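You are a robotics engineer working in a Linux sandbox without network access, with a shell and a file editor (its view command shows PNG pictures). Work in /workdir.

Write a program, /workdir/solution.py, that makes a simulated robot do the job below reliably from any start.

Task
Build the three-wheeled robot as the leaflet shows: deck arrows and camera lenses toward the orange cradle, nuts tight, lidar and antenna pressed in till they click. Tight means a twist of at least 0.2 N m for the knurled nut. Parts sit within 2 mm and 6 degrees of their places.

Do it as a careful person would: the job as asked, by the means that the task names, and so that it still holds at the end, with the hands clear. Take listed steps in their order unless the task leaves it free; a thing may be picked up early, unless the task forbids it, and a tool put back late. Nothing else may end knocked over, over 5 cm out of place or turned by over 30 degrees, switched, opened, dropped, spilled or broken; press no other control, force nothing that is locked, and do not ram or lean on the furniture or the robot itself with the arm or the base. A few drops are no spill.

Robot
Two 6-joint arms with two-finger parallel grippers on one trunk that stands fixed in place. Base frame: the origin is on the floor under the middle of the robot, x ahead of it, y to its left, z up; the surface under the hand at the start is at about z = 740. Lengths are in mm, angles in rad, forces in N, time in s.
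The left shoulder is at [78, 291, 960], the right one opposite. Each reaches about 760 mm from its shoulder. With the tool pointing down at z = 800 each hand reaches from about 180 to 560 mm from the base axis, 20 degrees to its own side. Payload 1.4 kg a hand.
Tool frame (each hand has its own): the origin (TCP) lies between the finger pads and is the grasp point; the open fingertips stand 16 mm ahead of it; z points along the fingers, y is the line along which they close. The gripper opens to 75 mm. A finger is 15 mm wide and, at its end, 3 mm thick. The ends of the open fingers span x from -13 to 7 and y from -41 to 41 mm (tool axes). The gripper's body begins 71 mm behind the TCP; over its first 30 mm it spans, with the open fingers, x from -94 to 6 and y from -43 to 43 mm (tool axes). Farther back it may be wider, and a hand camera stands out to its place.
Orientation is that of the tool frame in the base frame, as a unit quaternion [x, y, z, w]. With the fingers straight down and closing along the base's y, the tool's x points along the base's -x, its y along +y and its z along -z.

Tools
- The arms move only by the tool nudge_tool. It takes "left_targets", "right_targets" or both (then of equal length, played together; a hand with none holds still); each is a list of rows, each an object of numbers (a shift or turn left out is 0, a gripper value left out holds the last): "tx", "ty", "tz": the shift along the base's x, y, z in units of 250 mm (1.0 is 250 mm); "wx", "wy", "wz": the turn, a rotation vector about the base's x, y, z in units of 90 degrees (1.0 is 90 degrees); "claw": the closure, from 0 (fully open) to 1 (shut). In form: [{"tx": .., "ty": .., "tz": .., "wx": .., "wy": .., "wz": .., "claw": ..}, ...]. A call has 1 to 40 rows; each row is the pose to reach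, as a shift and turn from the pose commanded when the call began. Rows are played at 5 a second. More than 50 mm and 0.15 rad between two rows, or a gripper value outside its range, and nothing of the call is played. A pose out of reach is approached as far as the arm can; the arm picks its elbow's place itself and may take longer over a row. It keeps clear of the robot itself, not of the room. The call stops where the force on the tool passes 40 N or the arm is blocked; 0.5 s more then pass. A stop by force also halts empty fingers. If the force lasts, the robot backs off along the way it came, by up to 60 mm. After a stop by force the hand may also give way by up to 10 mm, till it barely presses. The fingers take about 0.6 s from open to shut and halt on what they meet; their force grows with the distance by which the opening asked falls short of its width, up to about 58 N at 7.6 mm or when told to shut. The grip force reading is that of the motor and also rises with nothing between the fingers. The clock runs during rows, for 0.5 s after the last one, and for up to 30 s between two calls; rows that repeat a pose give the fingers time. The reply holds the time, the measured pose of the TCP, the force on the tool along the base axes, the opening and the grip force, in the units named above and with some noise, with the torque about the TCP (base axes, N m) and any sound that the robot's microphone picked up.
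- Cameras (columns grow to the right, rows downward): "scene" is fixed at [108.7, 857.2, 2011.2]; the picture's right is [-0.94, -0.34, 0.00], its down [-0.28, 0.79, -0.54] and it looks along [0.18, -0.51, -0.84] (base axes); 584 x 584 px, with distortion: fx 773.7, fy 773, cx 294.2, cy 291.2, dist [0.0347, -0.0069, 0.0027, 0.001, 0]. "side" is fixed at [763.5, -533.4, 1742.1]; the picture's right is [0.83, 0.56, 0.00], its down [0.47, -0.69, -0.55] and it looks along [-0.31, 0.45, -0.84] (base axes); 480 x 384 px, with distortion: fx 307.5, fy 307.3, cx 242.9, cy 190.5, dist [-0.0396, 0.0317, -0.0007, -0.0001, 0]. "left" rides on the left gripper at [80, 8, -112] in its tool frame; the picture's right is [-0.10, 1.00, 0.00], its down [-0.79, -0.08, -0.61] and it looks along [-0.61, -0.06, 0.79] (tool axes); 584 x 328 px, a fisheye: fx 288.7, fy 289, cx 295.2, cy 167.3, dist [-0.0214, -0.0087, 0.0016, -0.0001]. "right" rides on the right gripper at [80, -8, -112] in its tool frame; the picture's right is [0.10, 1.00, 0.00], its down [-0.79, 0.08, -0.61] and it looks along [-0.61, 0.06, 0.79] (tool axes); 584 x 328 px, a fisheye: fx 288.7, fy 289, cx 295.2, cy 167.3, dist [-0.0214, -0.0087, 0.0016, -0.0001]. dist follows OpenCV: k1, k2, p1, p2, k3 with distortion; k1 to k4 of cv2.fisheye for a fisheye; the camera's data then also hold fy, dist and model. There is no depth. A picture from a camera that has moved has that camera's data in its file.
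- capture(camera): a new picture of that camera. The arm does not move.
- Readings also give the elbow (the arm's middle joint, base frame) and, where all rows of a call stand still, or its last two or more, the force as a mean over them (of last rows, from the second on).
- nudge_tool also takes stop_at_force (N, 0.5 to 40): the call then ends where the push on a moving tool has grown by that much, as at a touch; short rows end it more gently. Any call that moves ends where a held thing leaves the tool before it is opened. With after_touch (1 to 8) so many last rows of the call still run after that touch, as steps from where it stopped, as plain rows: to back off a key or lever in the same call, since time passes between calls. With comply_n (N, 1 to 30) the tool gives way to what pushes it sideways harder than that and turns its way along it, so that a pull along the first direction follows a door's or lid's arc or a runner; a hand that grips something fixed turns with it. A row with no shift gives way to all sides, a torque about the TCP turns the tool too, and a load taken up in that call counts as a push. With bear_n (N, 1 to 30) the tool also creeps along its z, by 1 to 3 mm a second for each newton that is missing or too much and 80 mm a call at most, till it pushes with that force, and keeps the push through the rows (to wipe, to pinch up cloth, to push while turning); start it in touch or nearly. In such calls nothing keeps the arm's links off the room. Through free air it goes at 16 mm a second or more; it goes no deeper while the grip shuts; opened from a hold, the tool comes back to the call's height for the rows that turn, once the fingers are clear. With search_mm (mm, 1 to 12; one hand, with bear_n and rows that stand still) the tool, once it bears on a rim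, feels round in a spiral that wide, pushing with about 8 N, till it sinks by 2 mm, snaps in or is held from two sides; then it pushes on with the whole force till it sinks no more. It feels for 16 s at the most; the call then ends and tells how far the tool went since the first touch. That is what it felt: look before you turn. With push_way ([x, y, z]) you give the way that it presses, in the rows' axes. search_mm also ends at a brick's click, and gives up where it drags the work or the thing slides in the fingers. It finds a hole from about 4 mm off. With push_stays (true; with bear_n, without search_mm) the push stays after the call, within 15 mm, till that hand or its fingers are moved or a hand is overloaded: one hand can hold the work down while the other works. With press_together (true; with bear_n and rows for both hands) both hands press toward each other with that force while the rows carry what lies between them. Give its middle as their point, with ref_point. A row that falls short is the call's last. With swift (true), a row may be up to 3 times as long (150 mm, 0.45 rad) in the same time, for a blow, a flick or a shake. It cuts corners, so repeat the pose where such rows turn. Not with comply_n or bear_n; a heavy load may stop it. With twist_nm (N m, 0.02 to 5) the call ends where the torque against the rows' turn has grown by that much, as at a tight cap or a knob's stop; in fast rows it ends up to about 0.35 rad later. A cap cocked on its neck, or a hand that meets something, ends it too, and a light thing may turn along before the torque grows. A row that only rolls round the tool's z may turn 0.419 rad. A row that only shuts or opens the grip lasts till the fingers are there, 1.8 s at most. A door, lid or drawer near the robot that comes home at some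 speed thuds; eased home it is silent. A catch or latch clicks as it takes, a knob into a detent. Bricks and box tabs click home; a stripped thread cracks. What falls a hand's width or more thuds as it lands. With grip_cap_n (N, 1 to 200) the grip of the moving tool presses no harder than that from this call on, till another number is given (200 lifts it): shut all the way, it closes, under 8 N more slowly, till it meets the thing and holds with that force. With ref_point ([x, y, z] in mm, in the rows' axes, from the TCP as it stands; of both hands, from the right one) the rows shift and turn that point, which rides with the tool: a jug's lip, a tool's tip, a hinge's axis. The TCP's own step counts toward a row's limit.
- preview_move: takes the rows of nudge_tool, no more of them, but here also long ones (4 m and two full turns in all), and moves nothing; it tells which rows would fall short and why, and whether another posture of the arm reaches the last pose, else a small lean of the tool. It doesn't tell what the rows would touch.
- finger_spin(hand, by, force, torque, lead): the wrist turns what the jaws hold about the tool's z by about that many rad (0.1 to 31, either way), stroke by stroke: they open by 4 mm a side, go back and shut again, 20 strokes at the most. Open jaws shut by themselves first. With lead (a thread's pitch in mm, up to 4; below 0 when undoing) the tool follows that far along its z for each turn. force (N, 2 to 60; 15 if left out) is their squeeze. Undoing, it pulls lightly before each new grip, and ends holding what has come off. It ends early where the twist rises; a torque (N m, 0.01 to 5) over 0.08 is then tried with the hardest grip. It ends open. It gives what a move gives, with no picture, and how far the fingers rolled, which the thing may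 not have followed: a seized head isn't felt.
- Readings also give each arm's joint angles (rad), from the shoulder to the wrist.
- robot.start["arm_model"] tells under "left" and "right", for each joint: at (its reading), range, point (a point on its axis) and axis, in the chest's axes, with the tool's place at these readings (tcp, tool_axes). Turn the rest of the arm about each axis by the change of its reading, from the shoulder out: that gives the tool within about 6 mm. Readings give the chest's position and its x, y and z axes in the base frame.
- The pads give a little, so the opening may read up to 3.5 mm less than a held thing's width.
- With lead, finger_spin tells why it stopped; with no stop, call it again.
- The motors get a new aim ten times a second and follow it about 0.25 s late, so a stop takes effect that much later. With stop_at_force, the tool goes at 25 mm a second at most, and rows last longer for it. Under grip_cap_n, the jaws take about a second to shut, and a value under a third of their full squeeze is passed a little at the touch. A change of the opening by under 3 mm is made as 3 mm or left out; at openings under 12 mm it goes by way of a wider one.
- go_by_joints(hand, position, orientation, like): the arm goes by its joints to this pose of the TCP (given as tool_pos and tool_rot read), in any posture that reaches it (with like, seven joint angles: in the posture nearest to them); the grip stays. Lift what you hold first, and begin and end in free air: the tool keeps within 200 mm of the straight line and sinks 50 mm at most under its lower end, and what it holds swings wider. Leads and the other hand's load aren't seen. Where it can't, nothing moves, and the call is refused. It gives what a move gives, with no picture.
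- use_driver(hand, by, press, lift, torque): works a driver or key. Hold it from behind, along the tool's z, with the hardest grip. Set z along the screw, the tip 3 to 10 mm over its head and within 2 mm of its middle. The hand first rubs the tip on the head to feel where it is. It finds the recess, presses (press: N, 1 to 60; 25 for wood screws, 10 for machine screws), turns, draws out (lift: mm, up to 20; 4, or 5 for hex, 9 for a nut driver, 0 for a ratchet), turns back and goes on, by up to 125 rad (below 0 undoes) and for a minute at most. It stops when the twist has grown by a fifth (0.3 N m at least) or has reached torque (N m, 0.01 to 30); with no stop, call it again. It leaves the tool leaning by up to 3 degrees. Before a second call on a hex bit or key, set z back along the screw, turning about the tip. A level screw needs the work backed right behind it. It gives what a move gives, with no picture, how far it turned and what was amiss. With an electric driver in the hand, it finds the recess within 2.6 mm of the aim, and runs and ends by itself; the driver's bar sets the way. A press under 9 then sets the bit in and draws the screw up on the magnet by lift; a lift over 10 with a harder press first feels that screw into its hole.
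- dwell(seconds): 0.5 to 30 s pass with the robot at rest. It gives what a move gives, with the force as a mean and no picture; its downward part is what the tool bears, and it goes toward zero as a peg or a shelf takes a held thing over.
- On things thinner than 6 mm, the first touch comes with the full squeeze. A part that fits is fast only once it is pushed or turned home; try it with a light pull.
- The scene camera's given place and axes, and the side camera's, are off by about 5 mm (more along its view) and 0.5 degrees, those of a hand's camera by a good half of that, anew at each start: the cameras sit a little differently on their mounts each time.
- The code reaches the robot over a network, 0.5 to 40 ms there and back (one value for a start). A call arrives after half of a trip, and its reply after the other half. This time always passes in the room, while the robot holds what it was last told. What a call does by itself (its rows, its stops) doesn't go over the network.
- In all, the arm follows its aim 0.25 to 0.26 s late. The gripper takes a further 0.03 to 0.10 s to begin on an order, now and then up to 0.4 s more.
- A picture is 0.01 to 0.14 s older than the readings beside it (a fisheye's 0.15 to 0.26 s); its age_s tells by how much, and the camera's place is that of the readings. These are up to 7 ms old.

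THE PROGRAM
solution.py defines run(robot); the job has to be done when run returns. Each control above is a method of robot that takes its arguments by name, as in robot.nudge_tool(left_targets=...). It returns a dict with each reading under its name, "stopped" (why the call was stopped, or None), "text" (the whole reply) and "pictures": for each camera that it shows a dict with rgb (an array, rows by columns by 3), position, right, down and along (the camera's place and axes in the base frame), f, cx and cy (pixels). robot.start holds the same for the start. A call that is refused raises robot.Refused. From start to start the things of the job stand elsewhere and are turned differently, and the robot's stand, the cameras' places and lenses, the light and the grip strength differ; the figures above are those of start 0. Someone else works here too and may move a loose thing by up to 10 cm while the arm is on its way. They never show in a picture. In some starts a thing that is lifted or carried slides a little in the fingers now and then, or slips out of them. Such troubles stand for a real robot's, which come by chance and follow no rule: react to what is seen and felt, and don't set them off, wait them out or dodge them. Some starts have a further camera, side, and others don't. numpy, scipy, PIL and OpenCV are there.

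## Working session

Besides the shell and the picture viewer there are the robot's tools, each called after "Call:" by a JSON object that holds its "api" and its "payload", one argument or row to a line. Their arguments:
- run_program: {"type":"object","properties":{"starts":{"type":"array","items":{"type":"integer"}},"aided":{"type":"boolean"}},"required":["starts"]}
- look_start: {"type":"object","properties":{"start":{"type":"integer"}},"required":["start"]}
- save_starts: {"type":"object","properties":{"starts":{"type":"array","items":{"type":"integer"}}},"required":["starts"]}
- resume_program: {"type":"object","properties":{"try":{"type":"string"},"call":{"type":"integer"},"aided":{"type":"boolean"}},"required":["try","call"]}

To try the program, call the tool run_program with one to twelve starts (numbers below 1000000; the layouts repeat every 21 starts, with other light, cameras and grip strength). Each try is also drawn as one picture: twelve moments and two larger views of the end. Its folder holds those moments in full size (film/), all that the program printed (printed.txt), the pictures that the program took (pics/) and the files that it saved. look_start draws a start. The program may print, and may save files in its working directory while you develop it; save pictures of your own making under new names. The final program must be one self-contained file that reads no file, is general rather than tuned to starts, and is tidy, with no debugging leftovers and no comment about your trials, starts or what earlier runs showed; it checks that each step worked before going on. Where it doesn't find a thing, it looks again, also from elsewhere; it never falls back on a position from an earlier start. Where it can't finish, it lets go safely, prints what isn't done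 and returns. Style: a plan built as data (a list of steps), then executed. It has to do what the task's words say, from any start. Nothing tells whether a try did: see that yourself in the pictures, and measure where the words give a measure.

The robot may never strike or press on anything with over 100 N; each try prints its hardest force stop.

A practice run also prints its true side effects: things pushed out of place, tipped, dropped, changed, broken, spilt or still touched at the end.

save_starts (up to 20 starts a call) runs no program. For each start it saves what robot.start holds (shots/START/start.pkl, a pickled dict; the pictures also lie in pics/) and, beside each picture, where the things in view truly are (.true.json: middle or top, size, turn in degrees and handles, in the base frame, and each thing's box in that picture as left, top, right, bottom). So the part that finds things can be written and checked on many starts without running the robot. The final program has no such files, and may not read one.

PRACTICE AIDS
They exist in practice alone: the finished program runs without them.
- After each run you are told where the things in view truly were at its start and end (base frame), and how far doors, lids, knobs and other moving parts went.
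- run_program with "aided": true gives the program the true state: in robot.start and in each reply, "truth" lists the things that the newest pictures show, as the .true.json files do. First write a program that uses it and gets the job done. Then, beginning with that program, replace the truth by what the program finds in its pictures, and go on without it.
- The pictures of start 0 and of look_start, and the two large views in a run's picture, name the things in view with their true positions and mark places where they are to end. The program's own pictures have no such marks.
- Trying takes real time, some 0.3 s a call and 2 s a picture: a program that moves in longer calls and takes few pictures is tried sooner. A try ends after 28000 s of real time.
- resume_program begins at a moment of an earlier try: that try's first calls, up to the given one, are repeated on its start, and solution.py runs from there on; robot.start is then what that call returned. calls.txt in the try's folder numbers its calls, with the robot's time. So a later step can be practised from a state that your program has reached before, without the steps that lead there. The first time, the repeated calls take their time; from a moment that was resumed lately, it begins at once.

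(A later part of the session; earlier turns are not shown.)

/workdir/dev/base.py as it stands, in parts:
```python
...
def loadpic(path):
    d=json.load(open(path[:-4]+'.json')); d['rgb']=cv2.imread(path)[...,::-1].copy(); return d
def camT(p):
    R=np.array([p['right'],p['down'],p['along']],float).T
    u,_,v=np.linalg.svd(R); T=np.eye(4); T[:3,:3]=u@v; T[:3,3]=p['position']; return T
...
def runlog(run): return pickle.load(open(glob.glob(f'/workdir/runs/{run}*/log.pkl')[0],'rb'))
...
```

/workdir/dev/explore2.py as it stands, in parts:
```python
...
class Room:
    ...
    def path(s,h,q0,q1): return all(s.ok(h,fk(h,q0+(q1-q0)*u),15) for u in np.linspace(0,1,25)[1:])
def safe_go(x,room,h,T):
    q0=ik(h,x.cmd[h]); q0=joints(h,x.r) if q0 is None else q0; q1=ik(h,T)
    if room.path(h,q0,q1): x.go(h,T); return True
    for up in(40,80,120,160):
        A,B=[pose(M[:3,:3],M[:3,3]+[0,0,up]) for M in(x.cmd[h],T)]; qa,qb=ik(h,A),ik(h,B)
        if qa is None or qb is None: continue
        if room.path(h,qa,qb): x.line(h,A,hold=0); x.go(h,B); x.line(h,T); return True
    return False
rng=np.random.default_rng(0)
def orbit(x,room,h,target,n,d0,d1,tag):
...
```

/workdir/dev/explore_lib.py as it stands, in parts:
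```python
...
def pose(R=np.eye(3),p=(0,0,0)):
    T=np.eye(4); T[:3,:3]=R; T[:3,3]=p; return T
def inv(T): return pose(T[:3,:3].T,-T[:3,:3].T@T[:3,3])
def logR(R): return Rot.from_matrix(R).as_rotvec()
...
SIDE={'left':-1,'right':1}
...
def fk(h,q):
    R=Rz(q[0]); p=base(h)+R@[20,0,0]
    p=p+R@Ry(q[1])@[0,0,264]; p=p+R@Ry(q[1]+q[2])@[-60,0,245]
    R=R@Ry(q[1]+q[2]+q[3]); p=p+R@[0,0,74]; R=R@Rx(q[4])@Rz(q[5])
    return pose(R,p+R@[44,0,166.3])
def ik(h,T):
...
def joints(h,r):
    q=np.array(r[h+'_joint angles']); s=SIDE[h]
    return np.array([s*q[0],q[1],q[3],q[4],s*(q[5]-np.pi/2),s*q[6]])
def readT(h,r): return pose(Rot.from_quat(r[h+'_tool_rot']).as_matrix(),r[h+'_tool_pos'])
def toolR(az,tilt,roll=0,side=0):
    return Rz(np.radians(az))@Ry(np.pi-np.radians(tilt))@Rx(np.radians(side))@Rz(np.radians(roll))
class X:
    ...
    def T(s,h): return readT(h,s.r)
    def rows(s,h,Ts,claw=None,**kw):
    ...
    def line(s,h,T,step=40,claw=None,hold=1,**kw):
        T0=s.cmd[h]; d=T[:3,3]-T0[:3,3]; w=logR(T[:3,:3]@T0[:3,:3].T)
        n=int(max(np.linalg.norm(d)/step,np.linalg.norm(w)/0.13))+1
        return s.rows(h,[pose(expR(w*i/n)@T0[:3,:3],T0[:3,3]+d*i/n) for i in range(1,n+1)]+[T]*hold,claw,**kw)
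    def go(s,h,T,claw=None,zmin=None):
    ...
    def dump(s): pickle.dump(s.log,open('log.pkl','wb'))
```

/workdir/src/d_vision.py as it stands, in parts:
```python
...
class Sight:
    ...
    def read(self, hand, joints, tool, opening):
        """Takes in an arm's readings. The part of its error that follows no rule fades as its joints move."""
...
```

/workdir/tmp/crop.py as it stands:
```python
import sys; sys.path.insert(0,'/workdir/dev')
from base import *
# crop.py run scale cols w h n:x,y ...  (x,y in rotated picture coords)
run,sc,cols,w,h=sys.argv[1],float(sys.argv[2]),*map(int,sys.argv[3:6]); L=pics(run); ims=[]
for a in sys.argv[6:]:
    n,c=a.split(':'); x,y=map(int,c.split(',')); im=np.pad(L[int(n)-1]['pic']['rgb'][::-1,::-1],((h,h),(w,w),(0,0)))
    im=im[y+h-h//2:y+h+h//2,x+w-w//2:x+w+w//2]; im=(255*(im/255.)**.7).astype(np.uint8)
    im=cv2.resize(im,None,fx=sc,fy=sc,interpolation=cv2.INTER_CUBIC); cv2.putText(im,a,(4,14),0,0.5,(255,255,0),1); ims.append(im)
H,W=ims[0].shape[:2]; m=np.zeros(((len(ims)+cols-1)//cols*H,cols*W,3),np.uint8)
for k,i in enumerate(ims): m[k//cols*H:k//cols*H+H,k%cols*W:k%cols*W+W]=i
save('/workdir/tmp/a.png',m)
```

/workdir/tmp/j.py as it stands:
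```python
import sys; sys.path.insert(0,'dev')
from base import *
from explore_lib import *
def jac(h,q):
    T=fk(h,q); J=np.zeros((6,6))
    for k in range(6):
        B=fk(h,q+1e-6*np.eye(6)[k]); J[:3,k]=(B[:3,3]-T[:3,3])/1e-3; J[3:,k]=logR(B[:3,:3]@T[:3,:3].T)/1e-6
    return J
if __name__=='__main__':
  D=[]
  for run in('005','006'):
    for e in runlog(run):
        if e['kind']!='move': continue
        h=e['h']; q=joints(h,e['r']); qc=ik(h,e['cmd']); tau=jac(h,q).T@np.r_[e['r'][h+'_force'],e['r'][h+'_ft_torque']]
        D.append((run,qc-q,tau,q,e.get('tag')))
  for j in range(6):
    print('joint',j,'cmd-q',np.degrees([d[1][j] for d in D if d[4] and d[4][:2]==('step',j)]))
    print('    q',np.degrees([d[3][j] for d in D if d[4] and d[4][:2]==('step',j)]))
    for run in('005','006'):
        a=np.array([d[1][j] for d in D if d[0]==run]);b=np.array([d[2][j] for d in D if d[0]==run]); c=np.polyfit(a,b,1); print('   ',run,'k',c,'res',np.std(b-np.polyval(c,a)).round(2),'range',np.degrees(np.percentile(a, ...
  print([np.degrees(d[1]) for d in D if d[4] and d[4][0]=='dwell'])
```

```bash
cd /workdir; cat > tmp/j2.py <<'E'
import sys; sys.path.insert(0,'dev'); sys.path.insert(0,'tmp')
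from j import *
L=[e for e in runlog('006') if e['kind']=='move' and e.get('tag')]
for j in range(6):
    E=[e for e in L if e['tag'][:2]==('step',j)]
    P=np.array([e['r']['left_tool_pos'] for e in E]); Q=np.array([joints('left',e['r']) for e in E]); J=jac('left',Q[0])[:3,j]
    print(j,'lever',np.linalg.norm(J)*1000); print('  dq(pos)',np.degrees((P-P[0])@J/(J@J)/1000)); print('  dq(read)',np.degrees(Q[:,j]-Q[0,j]))
    print('  cmd',np.degrees([ik('left',e['cmd'])[j]-Q[0,j] for e in E]))
    print('  fk-tool',np.std([fk('left',q)[:3,3]-p for q,p in zip(Q,P)],0), 'offaxis',np.linalg.norm(np.cross(P-P[0],J),axis=1)/np.linalg.norm(J))
print(E[0]['r']['text']); print({k:v for k,v in E[0]['r'].items() if k not in('text','truth')})
E
python tmp/j2.py
```

```text
0 lever 468.226418149709
  dq(pos) [ 0.    0.1   0.28  0.45  0.46  0.28  0.17  0.04 -0.57 -0.93 -1.27 -1.6  -1.91 -1.66]
  dq(read) [ 0.    0.11  0.29  0.52  0.52  0.29  0.23  0.11 -0.57 -0.92 -1.32 -1.6  -1.89 -1.72]
  cmd [ 0.26  0.44  0.62  0.8   0.62  0.26 -0.1  -0.46 -0.82 -1.18 -1.54 -1.9  -2.26 -1.54]
  fk-tool [0.24 0.32 0.28] offaxis [0.   0.23 0.44 0.52 0.61 2.13 4.23 5.25 5.39 5.47 5.75 5.81 6.   5.83]
1 lever 448.6513436065226
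  dq(pos) [0.   0.01 0.31 0.39 0.39 0.37 0.35 0.34 0.32 0.31 0.25 0.23 0.19 0.23]
  dq(read) [0.   0.   0.29 0.4  0.4  0.4  0.4  0.4  0.4  0.4  0.29 0.29 0.29 0.29]
  cmd [ 1.29  1.47  1.65  1.83  1.65  1.29  0.93  0.57  0.21 -0.15 -0.51 -0.87 -1.23 -0.51]
  fk-tool [0.19 0.31 0.28] offaxis [0.   0.01 0.16 0.58 0.28 0.48 0.58 0.07 0.26 0.22 0.19 0.3  0.41 0.35]
2 lever 438.32223276021216
  dq(pos) [ 0.    0.43  0.42  0.5   0.51  0.5   0.48  0.47  0.42  0.31 -0.19 -0.28 -0.77 -0.78]
  dq(read) [ 0.    0.4   0.4   0.52  0.52  0.52  0.52  0.52  0.52  0.29 -0.17 -0.29 -0.69 -0.69]
  cmd [ 0.91  1.09  1.27  1.45  1.27  0.91  0.55  0.19 -0.17 -0.53 -0.89 -1.25 -1.61 -0.89]
  fk-tool [0.21 0.26 0.18] offaxis [0.   0.63 0.14 0.27 0.23 0.46 0.48 0.43 0.31 0.12 0.51 0.77 0.21 0.34]
3 lever 244.28946957164996
  dq(pos) [ 0.    0.54  1.    1.03  1.12  1.09  1.04  0.82  0.67  0.17 -0.66 -1.32 -2.07 -2.14]
  dq(read) [ 0.    0.52  0.92  1.03  1.09  1.09  1.09  0.92  0.69  0.29 -0.52 -1.2  -2.01 -2.01]
  cmd [ 1.13  1.43  1.73  2.03  1.73  1.13  0.53 -0.07 -0.67 -1.27 -1.87 -2.47 -3.07 -1.87]
  fk-tool [0.2  0.27 0.21] offaxis [0.   0.17 0.25 0.61 0.31 0.46 0.33 0.25 0.46 0.43 0.67 0.63 0.68 0.88]
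4 lever 166.30028523961786
  dq(pos) [ 0.    0.86  1.03  1.43  1.2   1.16  1.12  0.93  0.44 -0.04 -0.95 -1.21 -1.92 -1.84]
  dq(read) [ 0.    0.63  1.03  1.32  1.49  1.43  1.2   1.2   0.4   0.23 -0.97 -0.97 -1.89 -1.78]
  cmd [ 1.48  1.78  2.08  2.38  2.08  1.48  0.88  0.28 -0.32 -0.92 -1.52 -2.12 -2.72 -1.52]
  fk-tool [0.15 0.38 0.33] offaxis [0.   0.25 0.15 0.13 0.05 0.03 0.16 0.33 0.25 0.35 0.19 0.31 0.44 0.39]
5 lever 43.999999987076805
  dq(pos) [ 0.    0.54  1.81  2.09  2.09  1.84  1.97  1.2   0.42 -0.12 -1.24 -1.11 -2.49 -1.98]
  dq(read) [ 0.    0.52  0.8   1.2   1.2   1.2   1.15  0.92  0.52  0.   -0.86 -1.26 -1.78 -1.89]
  cmd [ 1.35  1.65  1.95  2.25  1.95  1.35  0.75  0.15 -0.45 -1.05 -1.65 -2.25 -2.85 -1.65]
  fk-tool [0.23 0.31 0.19] offaxis [0.   0.02 0.22 0.12 0.12 0.11 0.12 0.18 0.3  0.3  0.51 0.58 0.44 0.53]
t: 56.3
left_tool_pos: [519.7, 221.3, 894.8]
left_tool_rot: [0.098, 0.962, -0.016, 0.253]
left_force: [1.5, -0.3, -0.5]
left_ft_torque: [-0.02, -0.02, 0.06]
left_gripper_width: 75.0
left_gripper_force: 0.1
left_joint angles: [0.173, 0.487, 0.0, 1.595, 0.546, 1.574, -0.031]
left_elbow: [201.9, 274.9, 1193.1]
right_tool_pos: [275.1, -452.6, 1000.6]
right_tool_rot: [0.254, 0.967, -0.003, 0.008]
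right_force: [-1.3, 0.0, -0.8]
right_ft_torque: [-0.02, -0.01, 0.02]
right_gripper_width: 75.0
right_gripper_force: 0.1
right_joint angles: [-0.602, 0.122, 0.0, 1.611, 1.391, 1.571, -0.087]
right_elbow: [103.1, -329.0, 1221.9]
left joints allow a turn about the tool's z of: [1.92, -2.094]
chest position: [0.0, -0.0, 960.2]
chest axes: [[1.0, 0.0, 0.0], [0.0, 1.0, 0.0], [0.0, 0.0, 1.0]]
{'stopped': None, 't': 56.3, 'left_tool_pos': [519.7, 221.3, 894.8], 'left_tool_rot': [0.098, 0.962, -0.016, 0.253], 'left_force': [1.5, -0.3, -0.5], 'left_ft_torque': [-0.02, -0.02, 0.06], 'left_gripper_width': 75.0, 'left_gripper_force': 0.1, 'left_joint angles': [0.173, 0.487, 0.0, 1.595, 0.546, 1.574, -0.031], 'left_elbow': [201.9, 274.9, 1193.1], 'right_tool_pos': [275.1, -452.6, 1000.6], 'right_tool_rot': [0.254, 0.967, -0.003, 0.008], 'right_force': [-1.3, 0.0, -0.8], 'right_ft_torque': [-0.02, -0.01, 0.02], 'right_gripper_width': 75.0, 'right_gripper_force': 0.1, 'right_joint angles': [-0.602, 0.122, 0.0, 1.611, 1.391, 1.571, -0.087], 'right_elbow': [103.1, -329.0, 1221.9], "left joints allow a turn about the tool's z of": [1.92, -2.094], 'chest position': [0.0, -0.0, 960.2], 'chest axes': [[1.0, 0.0, 0.0], [0.0, 1.0, 0.0], [0.0, 0.0, 1.0]]}
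```

```bash
cd /workdir; cat > tmp/e4.py <<'E'
def run(robot):
    x=X(robot); C=(430,80); room=Room(robot.start['truth'],C,[(340,-398,35,800),(535,-440,20,760)])
    ok=room.ok; room.ok=lambda h,T,m=14: ok(h,T,m-2)
    for c in('scene','side','left','right'): x.log.append(dict(kind='pic',cam=c,tag='start',pic=robot.start['pictures'][c],r={k:v for k,v in x.r.items() if k!='pictures'},truth=robot.start['truth'])); x.n+=1
    orbit(x,room,'left',(430,80,780),2,190,240,'chassis')
    orbit(x,room,'left',(291,355,770),6,150,230,'drive')
    orbit(x,room,'left',(291,440,770),3,150,230,'drive')
    orbit(x,room,'left',(351,538,750),3,150,220,'computer')
    orbit(x,room,'left',(577,522,755),4,150,220,'battery')
    safe_go(x,room,'left',pose(toolR(20,0),(280,450,1000)))
    orbit(x,room,'right',(470,-155,760),2,150,210,'upper')
    orbit(x,room,'right',(490,-310,790),4,150,240,'antenna')
    orbit(x,room,'right',(340,-398,765),5,150,220,'lidar')
    orbit(x,room,'right',(661,-317,754),5,150,230,'stereo')
    orbit(x,room,'right',(280,-40,755),4,150,220,'spacers')
    safe_go(x,room,'right',pose(toolR(-20,0),(300,-400,960)))
    db=np.radians([.3,1.4,.9,1.1,.9,1.0])
    for h,T in(('left',pose(toolR(-10,0),(480,250,880))),('right',pose(toolR(0,40),(600,-220,900)))):
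        x.go(h,T); q0=ik(h,T); t=q0.copy()
        for i in range(70):
            t=q0+.7*(t-q0)+np.radians(rng.choice([.1,.25,.6])*rng.normal(size=6)); q=joints(h,x.r)
            c=t+np.sign(t-q)*db*rng.uniform(.8,1.15,6); n=rng.choice([1,3]); c0=ik(h,x.cmd[h])
            x.rows(h,[fk(h,c0+(c-c0)*(k+1)/n) for k in range(n)]); x.log[-1]['tag']=('walk',n)
        for i in range(24):
            t=q0+np.radians(.5*rng.normal(size=6)); m=i%3
            A=np.linspace(1.5,.6,(8,12,10)[m]); rows=[fk(h,t+a*db*(-1)**(k+i)) for k,a in enumerate(A) for _ in range((2,1,3)[m])]+[fk(h,t)]
            x.rows(h,rows); x.log[-1]['tag']=('dither',m)
        for i in range(10):
            t=q0+np.radians(.5*rng.normal(size=6))*0; x.rows(h,[fk(h,t+db*1.5*(-1)**i)]*2+[fk(h,t)]); x.log[-1]['tag']=('back',i)
            x.r=robot.dwell(seconds=5); x.log.append(dict(kind='move',h=h,cmd=x.cmd[h],r=x.r,tag=('dwell',i)))
    # contact
    h='left'; x.go(h,pose(toolR(15,0),(450,480,900)),claw=1); x.line(h,pose(toolR(15,0),(450,480,790)))
    for z in (770,760,750,745,740,730,720,700,680,660,700,740,760,790):
        r=x.line(h,pose(toolR(15,0),(450,480,z)),step=5); x.log[-1]['tag']=('press',z); print(z,r['left_tool_pos'],r['left_force'],np.degrees(ik(h,x.cmd[h])-joints(h,r)))
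    x.dump()
E
cat dev/explore_lib.py dev/explore2.py tmp/e4.py > solution.py; sed -i "s/print(x.n,tag,f'{C\[i\]\[2\]:.0f}'.*$/print(x.n,tag,end=' ')/" solution.py
```

```text
(no output)
```

Call:
{"api": "run_program", "payload": {
  "starts": [38],
  "aided": true
}}

```text
start 38: the program crashed; ended at 264 s after 202 calls; force stops 0; side effects: none; picture: runs/008_start38/film.png
truly, at the start (base frame, mm): drive unit middle [291.0, 440.0, 771.0], turned 180.0 degrees; drive unit middle [291.0, 355.0, 771.0], turned 180.0 degrees; drive unit middle [291.0, 270.0, 771.0], turned 180.0 degrees; short spacer middle [253.0, 205.0, 755.0], turned -137.0 degrees; short spacer middle [603.0, -223.0, 755.0], turned -26.0 degrees; short spacer middle [229.0, -419.0, 755.0], turned 178.0 degrees; long spacer middle [268.0, 15.0, 765.0], turned 70.0 degrees; long spacer middle [253.0, 68.0, 765.0], turned 46.0 degrees; long spacer middle [294.0, -73.0, 747.0], turned -82.0 degrees; lower deck middle [470.0, 315.0, 760.0], turned -90.0 degrees; upper deck middle [470.0, -155.0, 761.0], turned -90.0 degrees; robot battery middle [577.0, 522.0, 755.0], turned -84.0 degrees; robot computer middle [351.0, 538.0, 751.0], turned -69.0 degrees; stereo camera middle [661.0, -317.0, 754.0], turned -127.0 degrees; knurled nut middle [587.0, -57.0, 748.0], turned 86.0 degrees; knurled nut middle [297.0, -318.0, 748.0], turned -114.0 degrees
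truly, at the end (base frame, mm): drive unit middle [291.0, 440.0, 771.0], turned 180.0 degrees; drive unit middle [291.0, 355.0, 771.0], turned 180.0 degrees; drive unit middle [291.0, 270.0, 771.0], turned 180.0 degrees; short spacer middle [253.0, 205.0, 755.0], turned -137.0 degrees; short spacer middle [603.0, -223.0, 755.0], turned -26.0 degrees; short spacer middle [229.0, -419.0, 755.0], turned 178.0 degrees; long spacer middle [268.0, 15.0, 765.0], turned 70.0 degrees; long spacer middle [253.0, 68.0, 765.0], turned 46.0 degrees; long spacer middle [294.0, -73.0, 747.0], turned -82.0 degrees; lower deck middle [470.0, 315.0, 760.0], turned -90.0 degrees; upper deck middle [470.0, -155.0, 761.0], turned -90.0 degrees; robot battery middle [577.0, 522.0, 755.0], turned -84.0 degrees; robot computer middle [395.0, 626.0, 751.0], turned -72.0 degrees; stereo camera middle [661.0, -317.0, 754.0], turned -127.0 degrees; knurled nut middle [587.0, -57.0, 748.0], turned 86.0 degrees; knurled nut middle [297.0, -318.0, 748.0], turned -114.0 degrees
5 chassis 
6 drive 7 drive 8 drive 9 drive 10 drive 
11 drive 12 drive 13 drive 
14 computer 15 computer 16 computer 
17 battery 18 battery 19 battery 20 battery 
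21 upper 22 upper 
23 antenna 24 antenna 25 antenna 
26 lidar 27 lidar 28 lidar 29 lidar 30 lidar 
31 stereo 32 stereo 33 stereo 34 stereo 35 stereo 
36 spacers 37 spacers 38 spacers 
Traceback (most recent call last):
  File "solution.py", line 153, in run
    x.rows(h,rows); x.log[-1]['tag']=('dither',m)
    ~~~~~~^^^^^^^^
  File "solution.py", line 47, in rows
    r=s.r=s.robot.nudge_tool(**{h+'_targets':rows},**kw); s.cmd[h]=Ts[-1]
          ~~~~~~~~~~~~~~~~~~^^^^^^^^^^^^^^^^^^^^^^^^^^^^
Refused: row 3 steps farther than a row can; nothing moved
```

```bash
cd /workdir; python - <<'E'
s=open('tmp/e4.py').read()
a=s.index("    ok=room.ok"); b=s.index("    db=np.radians")
s=s[:a]+s[b:]
s=s.replace("t+a*db*(-1)**(k+i)","t+a*db*np.array([1,1,-1,-1,1,1])*(-1)**(k+i)").replace("t+db*1.5*(-1)**i","t+db*np.array([1,1,-1,-1,1,1])*1.5*(-1)**i").replace("range(70)","range(60)").replace("for i in range(10):","for i in range(4):")
s=s.replace("def run(robot):\n    x=X(robot);","def run(robot):\n    x=X(robot)\n    try: main(x,robot)\n    finally: x.dump()\ndef main(x,robot):\n    pass;")
s=s.replace("c=t+np.sign(t-q)*db*rng.uniform(.8,1.15,6); n=rng.choice([1,3]); c0=ik(h,x.cmd[h])","c=t+np.sign(t-q)*db*rng.uniform(.8,1.15,6); n=rng.choice([2,5]); c0=ik(h,x.cmd[h])")
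open('tmp/e5.py','w').write(s)
E
cat dev/explore_lib.py dev/explore2.py tmp/e5.py > solution.py; ls runs/008*/pics | head -5; cat runs/008*/pics/$(ls runs/008*/pics | grep json | sed -n 8p) | head -c 900
```

```text
000_left.json
000_left.png
000_right.json
000_right.png
000_scene.json
{"position": [305.3, 541.2, 854.6], "right": [0.9703, 0.1867, -0.1535], "down": [0.1732, -0.0941, 0.9804], "along": [0.1686, -0.9779, -0.1237], "f": 288.7, "cx": 295.2, "cy": 167.3, "fy": 289.0, "dist": [-0.0214, -0.0087, 0.0016, -0.0001], "model": "fisheye", "age_s": 0.219}
```

Call:
{"api": "run_program", "payload": {
  "starts": [17],
  "aided": true
}}

```text
start 17: the program ran to its end; ended at 454 s after 202 calls; force stops 0; side effects: none; picture: runs/009_start17/film.png
truly, at the start (base frame, mm): drive unit middle [291.0, 440.0, 771.0], turned 180.0 degrees; drive unit middle [291.0, 355.0, 771.0], turned 180.0 degrees; drive unit middle [291.0, 270.0, 771.0], turned 180.0 degrees; short spacer middle [253.0, 205.0, 755.0], turned -137.0 degrees; short spacer middle [603.0, -223.0, 755.0], turned -26.0 degrees; short spacer middle [229.0, -419.0, 755.0], turned 178.0 degrees; long spacer middle [268.0, 15.0, 765.0], turned 70.0 degrees; long spacer middle [253.0, 68.0, 765.0], turned 46.0 degrees; long spacer middle [294.0, -73.0, 747.0], turned -82.0 degrees; lower deck middle [470.0, 315.0, 760.0], turned -90.0 degrees; upper deck middle [470.0, -155.0, 761.0], turned -90.0 degrees; robot battery middle [577.0, 522.0, 755.0], turned -84.0 degrees; robot computer middle [351.0, 538.0, 751.0], turned -69.0 degrees; stereo camera middle [661.0, -317.0, 754.0], turned -127.0 degrees; knurled nut middle [587.0, -57.0, 748.0], turned 86.0 degrees;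 knurled nut middle [297.0, -318.0, 748.0], turned -114.0 degrees
truly, at the end (base frame, mm): drive unit middle [291.0, 440.0, 771.0], turned 180.0 degrees; drive unit middle [291.0, 355.0, 771.0], turned 180.0 degrees; drive unit middle [291.0, 270.0, 771.0], turned 180.0 degrees; short spacer middle [253.0, 205.0, 755.0], turned -137.0 degrees; short spacer middle [603.0, -223.0, 755.0], turned -26.0 degrees; short spacer middle [229.0, -419.0, 755.0], turned 178.0 degrees; long spacer middle [268.0, 15.0, 765.0], turned 70.0 degrees; long spacer middle [253.0, 68.0, 765.0], turned 46.0 degrees; long spacer middle [294.0, -73.0, 747.0], turned -82.0 degrees; lower deck middle [470.0, 315.0, 760.0], turned -90.0 degrees; upper deck middle [470.0, -155.0, 761.0], turned -90.0 degrees; robot battery middle [577.0, 522.0, 755.0], turned -84.0 degrees; robot computer middle [351.0, 538.0, 751.0], turned -69.0 degrees; stereo camera middle [661.0, -317.0, 754.0], turned -127.0 degrees; knurled nut middle [587.0, -57.0, 748.0], turned 86.0 degrees; knurled nut middle [297.0, -318.0, 748.0], turned -114.0 degrees
770 [454.6, 485.6, 784.0] [0.5, 1.0, 1.8] [-0.31  1.21  1.23 -1.15  0.41  0.39]
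760 [454.8, 485.9, 773.2] [0.2, 0.3, 1.1] [-0.31  1.15  1.3  -1.15  0.41  0.39]
750 [454.9, 485.6, 763.2] [0.2, 0.4, 2.2] [-0.31  1.26  1.03 -0.99  0.41  0.39]
745 [455.3, 485.8, 757.8] [0.9, 0.8, 2.2] [-0.31  1.19  1.17 -1.01  0.41  0.39]
740 [454.8, 485.7, 755.9] [0.8, 1.4, 5.1] [-0.31  1.65  1.   -1.3   0.41  0.39]
730 [454.8, 485.8, 755.5] [-1.6, 0.1, 9.4] [-0.31  2.78  1.16 -2.53  0.41  0.39]
720 [455.1, 485.7, 755.3] [-3.1, -0.6, 12.7] [-0.31  4.02  1.21 -3.82  0.41  0.39]
700 [454.8, 486.0, 754.6] [-7.3, -1.9, 20.3] [-0.31  6.24  1.53 -6.65  0.41  0.39]
680 [455.0, 485.9, 753.8] [-6.4, -2.0, 27.6] [-0.31  8.25  2.18 -9.94  0.41  0.39]
660 [453.5, 485.4, 749.1] [-7.0, -2.7, 33.7] [ -0.31   9.36   3.5  -13.91   0.41   0.28]
700 [455.0, 486.0, 754.8] [1.2, 1.4, 20.9] [-0.31  5.32  3.13 -8.14  0.41  0.39]
740 [455.3, 485.8, 756.4] [5.3, 3.6, 8.5] [-0.31  1.07  2.09 -2.27  0.41  0.39]
760 [455.0, 485.6, 757.2] [6.6, 2.8, 1.2] [-0.25 -1.03  1.35  0.45  0.41  0.39]
790 [443.6, 480.4, 774.0] [2.4, 1.3, -2.4] [-0.25 -1.92 -0.43  0.67  0.41  0.39]
```

```bash
cd /workdir; cat > tmp/j3.py <<'E'
import sys; sys.path.insert(0,'dev'); sys.path.insert(0,'tmp')
from j import *
L=[e for e in runlog('009') if e['kind']=='move']
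def best(h,r):
    q=joints(h,r); T=readT(h,r); F=fk(h,q); J=jac(h,q); J[:3]*=1000
    res=np.r_[T[:3,3]-F[:3,3],logR(T[:3,:3]@F[:3,:3].T)]; W=np.diag(1/np.array([.12]*3+[.001]*3)**2)
    return q+np.linalg.solve(J.T@W@J+np.eye(6)/.0007**2,J.T@W@res)
for h in('left','right'):
    E=[e for e in L if e['h']==h]; Q=np.degrees([best(h,e['r']) for e in E]); Cm=np.degrees([ik(h,e['cmd']) for e in E]); tag=[e.get('tag') or('',0) for e in E]
    print('=====',h,'fk-tool',np.mean([fk(h,joints(h,e['r']))[:3,3]-e['r'][h+'_tool_pos'] for e in E],0),np.std([fk(h,joints(h,e['r']))[:3,3]-e['r'][h+'_tool_pos'] for e in E],0))
    for j in range(6):
        o=f'j{j}'
        for n in(2,5):
          for s in(1,-1):
            i=np.array([i for i in range(1,len(E)) if tag[i]==('walk',n) and s*(Cm[i,j]-Q[i-1,j])>0]); mv=s*(Q[i,j]-Q[i-1,j]); lag=(Cm-Q)[i,j]; m=mv>.15
            o+=f' | n{n} {s:+d}: {lag[m].mean():.2f}±{lag[m].std():.2f} ({m.sum()}/{len(i)}) stuck max {abs(lag[~m]).max() if (~m).any() else 0:.2f}'
        print(o)
    for m in range(3):
        i=[i for i in range(len(E)) if tag[i]==('dither',m)]; D=(Cm-Q)[i]; print('dither',m,D.mean(0),D.std(0),'pos',np.std([E[k]['cmd'][:3,3]-E[k]['r'][h+'_tool_pos'] for k in i],0), 'alt',(D*((-1)**np.arange(len(D)))[:,None]).mean(0))
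    for i in range(len(E)):
        if tag[i][0] in('back','dwell'): print(tag[i],(Cm-Q)[i],E[i]['r'][h+'_tool_pos'])
E
python tmp/j3.py 2>&1 | grep -v Warn
```

```text
===== left fk-tool [0.   0.02 0.  ] [0.21 0.27 0.24]
j0 | n2 +1: 0.26±0.15 (10/13) stuck max 0.44 | n2 -1: -0.28±0.14 (11/14) stuck max 0.51 | n5 +1: 0.24±0.10 (12/13) stuck max 0.32 | n5 -1: -0.35±0.17 (13/20) stuck max 0.56
j1 | n2 +1: 1.38±0.12 (6/7) stuck max 1.15 | n2 -1: -1.46±0.22 (6/20) stuck max 2.05 | n5 +1: 1.31±0.15 (11/12) stuck max 1.23 | n5 -1: -1.69±0.25 (11/21) stuck max 1.88
j2 | n2 +1: 0.64±0.29 (10/12) stuck max 1.09 | n2 -1: -0.86±0.27 (12/15) stuck max 1.29 | n5 +1: 0.60±0.33 (11/12) stuck max 0.72 | n5 -1: -0.80±0.31 (16/21) stuck max 1.23
j3 | n2 +1: 0.66±0.16 (15/16) stuck max 1.17 | n2 -1: -0.79±0.19 (11/11) stuck max 0.00 | n5 +1: 0.71±0.27 (12/12) stuck max 0.00 | n5 -1: -0.80±0.21 (21/21) stuck max 0.00
j4 | n2 +1: 0.75±0.13 (10/11) stuck max 0.79 | n2 -1: -0.81±0.14 (12/16) stuck max 0.84 | n5 +1: 0.73±0.13 (16/17) stuck max 0.90 | n5 -1: -0.87±0.13 (15/16) stuck max 1.04
j5 | n2 +1: 0.83±0.14 (14/14) stuck max 0.00 | n2 -1: -0.84±0.16 (13/13) stuck max 0.00 | n5 +1: 0.74±0.12 (17/17) stuck max 0.00 | n5 -1: -0.82±0.11 (16/16) stuck max 0.00
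dither 0 [-0.09 -0.24  0.02 -0.   -0.05 -0.03] [0.09 0.12 0.28 0.16 0.05 0.11] pos [1.08 0.76 1.29] alt [-0.07 -0.07  0.02  0.01  0.   -0.05]
dither 1 [-0.17 -0.36  0.04  0.01  0.04  0.06] [0.16 0.52 0.27 0.14 0.29 0.14] pos [1.1  1.37 3.75] alt [ 0.11 -0.25  0.03 -0.03 -0.01  0.02]
dither 2 [-0.06 -0.37 -0.01 -0.03 -0.11 -0.01] [0.09 0.21 0.37 0.19 0.07 0.12] pos [1.19 0.67 1.63] alt [-0.01 -0.11  0.05 -0.02  0.03  0.03]
('back', 0) [-0.03 -0.72  0.61  0.69 -0.47 -0.47] [484.5, 248.7, 876.6]
('dwell', 0) [-0.01 -0.7   0.52  0.6  -0.4  -0.46] [483.7, 248.8, 876.5]
('back', 1) [ 0.02 -0.12 -0.9  -0.5   0.14  0.5 ] [473.7, 250.7, 876.3]
('dwell', 1) [ 0.02 -0.1  -0.91 -0.19  0.14  0.39] [474.9, 250.6, 876.2]
('back', 2) [-0.09 -0.17 -0.6   0.92 -0.22 -0.49] [480.9, 250.3, 875.9]
('dwell', 2) [-0.06 -0.15 -0.56  0.69 -0.23 -0.48] [480.2, 250.1, 876.4]
('back', 3) [ 0.06 -0.18 -0.53 -0.58  0.18  0.48] [474.8, 250.3, 877.4]
('dwell', 3) [ 0.01 -0.16 -0.49 -0.55  0.14  0.42] [475.2, 250.6, 877.6]
===== right fk-tool [-0.05  0.07 -0.06] [0.24 0.38 0.38]
j0 | n2 +1: 0.30±0.14 (9/17) stuck max 0.58 | n2 -1: -0.28±0.21 (11/16) stuck max 0.67 | n5 +1: 0.20±0.16 (10/14) stuck max 0.49 | n5 -1: -0.33±0.20 (10/13) stuck max 0.44
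j1 | n2 +1: 1.31±0.09 (8/10) stuck max 1.45 | n2 -1: -1.73±0.40 (6/23) stuck max 2.03 | n5 +1: 1.34±0.10 (10/12) stuck max 1.38 | n5 -1: -1.49±0.24 (4/15) stuck max 2.08
j2 | n2 +1: 0.74±0.16 (7/15) stuck max 1.26 | n2 -1: -1.16±0.29 (9/18) stuck max 1.54 | n5 +1: 0.75±0.23 (8/11) stuck max 1.19 | n5 -1: -0.98±0.27 (9/16) stuck max 1.53
j3 | n2 +1: 1.01±0.21 (12/15) stuck max 1.41 | n2 -1: -0.97±0.11 (9/18) stuck max 1.45 | n5 +1: 0.96±0.32 (9/11) stuck max 1.32 | n5 -1: -1.01±0.27 (14/16) stuck max 1.13
j4 | n2 +1: 0.84±0.15 (16/19) stuck max 0.92 | n2 -1: -0.72±0.18 (13/14) stuck max 0.77 | n5 +1: 0.81±0.13 (12/14) stuck max 0.81 | n5 -1: -0.70±0.11 (13/13) stuck max 0.00
j5 | n2 +1: 0.83±0.12 (15/16) stuck max 0.84 | n2 -1: -0.86±0.14 (16/17) stuck max 0.80 | n5 +1: 0.78±0.11 (14/15) stuck max 0.88 | n5 -1: -0.80±0.12 (11/12) stuck max 0.90
dither 0 [-0.05 -0.43  0.05 -0.08  0.03 -0.  ] [0.17 0.3  0.27 0.13 0.04 0.06] pos [0.71 1.68 1.46] alt [ 0.1  -0.06  0.1  -0.02  0.   -0.02]
dither 1 [ 0.11 -0.64  0.    0.07 -0.05 -0.04] [0.21 0.55 0.38 0.36 0.23 0.22] pos [2.07 2.44 6.33] alt [-0.    0.1   0.31 -0.05  0.   -0.  ]
dither 2 [-0.08 -0.47 -0.02 -0.01  0.08 -0.03] [0.13 0.27 0.25 0.11 0.14 0.11] pos [0.92 1.25 2.13] alt [-0.04  0.12 -0.01 -0.05 -0.07 -0.03]
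('back', 0) [-0.15 -0.71  0.6  -0.22 -0.53 -0.33] [601.3, -219.7, 896.9]
('dwell', 0) [-0.15 -0.69  0.49 -0.15 -0.49 -0.33] [600.9, -219.6, 896.6]
('back', 1) [-0.14 -0.23 -0.68 -0.27  0.43  0.49] [595.2, -218.7, 893.0]
('dwell', 1) [-0.12 -0.23 -0.57 -0.27  0.35  0.38] [595.8, -218.8, 893.7]
('back', 2) [-0.06 -0.77  0.89 -0.07 -0.26 -0.28] [603.0, -219.5, 898.4]
('dwell', 2) [-0.05 -0.77  0.87 -0.11 -0.25 -0.24] [602.8, -219.6, 898.3]
('back', 3) [-0.05 -0.3  -0.4  -0.64  0.53  0.47] [595.2, -219.2, 893.4]
('dwell', 3) [-0.03 -0.32 -0.26 -0.63  0.56  0.47] [596.0, -219.2, 894.1]
```

```bash
cd /workdir
cat > dev/mk008.py <<'E'
import sys,glob,pickle,os; sys.path.insert(0,'/workdir/dev')
from base import *
from explore_lib import *
L7=runlog('007'); M={}
for e in L7:
    if e['kind']=='pic' and e['cam'] in SIDE: M.setdefault(e['cam'],[]).append(inv(readT(e['cam'],e['r']))@camT(e['pic']))
M={h:pose(Rot.from_matrix([m[:3,:3] for m in v]).mean().as_matrix(),np.mean([m[:3,3] for m in v],0)) for h,v in M.items()}
for h in M: print(h,M[h][:3,3],np.round(M[h][:3,:3].T,4).tolist())
np.set_printoptions(precision=4)
r=dict(L7[0]['r']); log=L7[:4]
for f in sorted(glob.glob('/workdir/runs/008*/pics/*.png')):
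    if '/000_' in f: continue
    h=f[:-4].split('_')[-1]; p=loadpic(f); T=camT(p)@inv(M[h]); q=ik(h,T); s=SIDE[h]; r=dict(r)
    r[h+'_tool_pos']=T[:3,3]; r[h+'_tool_rot']=Rot.from_matrix(T[:3,:3]).as_quat(); r[h+'_joint angles']=[s*q[0],q[1],0,q[2],q[3],s*q[4]+np.pi/2,s*q[5]]
    log.append(dict(kind='pic',cam=h,pic=p,r=r,tag=''))
pickle.dump(log,open(glob.glob('/workdir/runs/008*')[0]+'/log.pkl','wb')); print(len(log))
E
python dev/mk008.py; python tmp/crop.py 008 2.6 3 236 150 6:292,240 7:292,240 8:292,240 9:292,240 10:292,240 11:292,240 12:292,240 17:292,240 18:292,240 23:292,240 24:292,240 26:292,240 27:292,240 31:292,240 32:292,240
```

```text
left [  79.67    8.28 -112.18] [[-0.0973, 0.9953, -0.0002], [-0.787, -0.0771, -0.6121], [-0.6092, -0.0594, 0.7908]]
right [  79.67   -8.12 -111.72] [[0.0976, 0.9952, -0.0002], [-0.7869, 0.0771, -0.6122], [-0.6093, 0.0599, 0.7907]]
38
```

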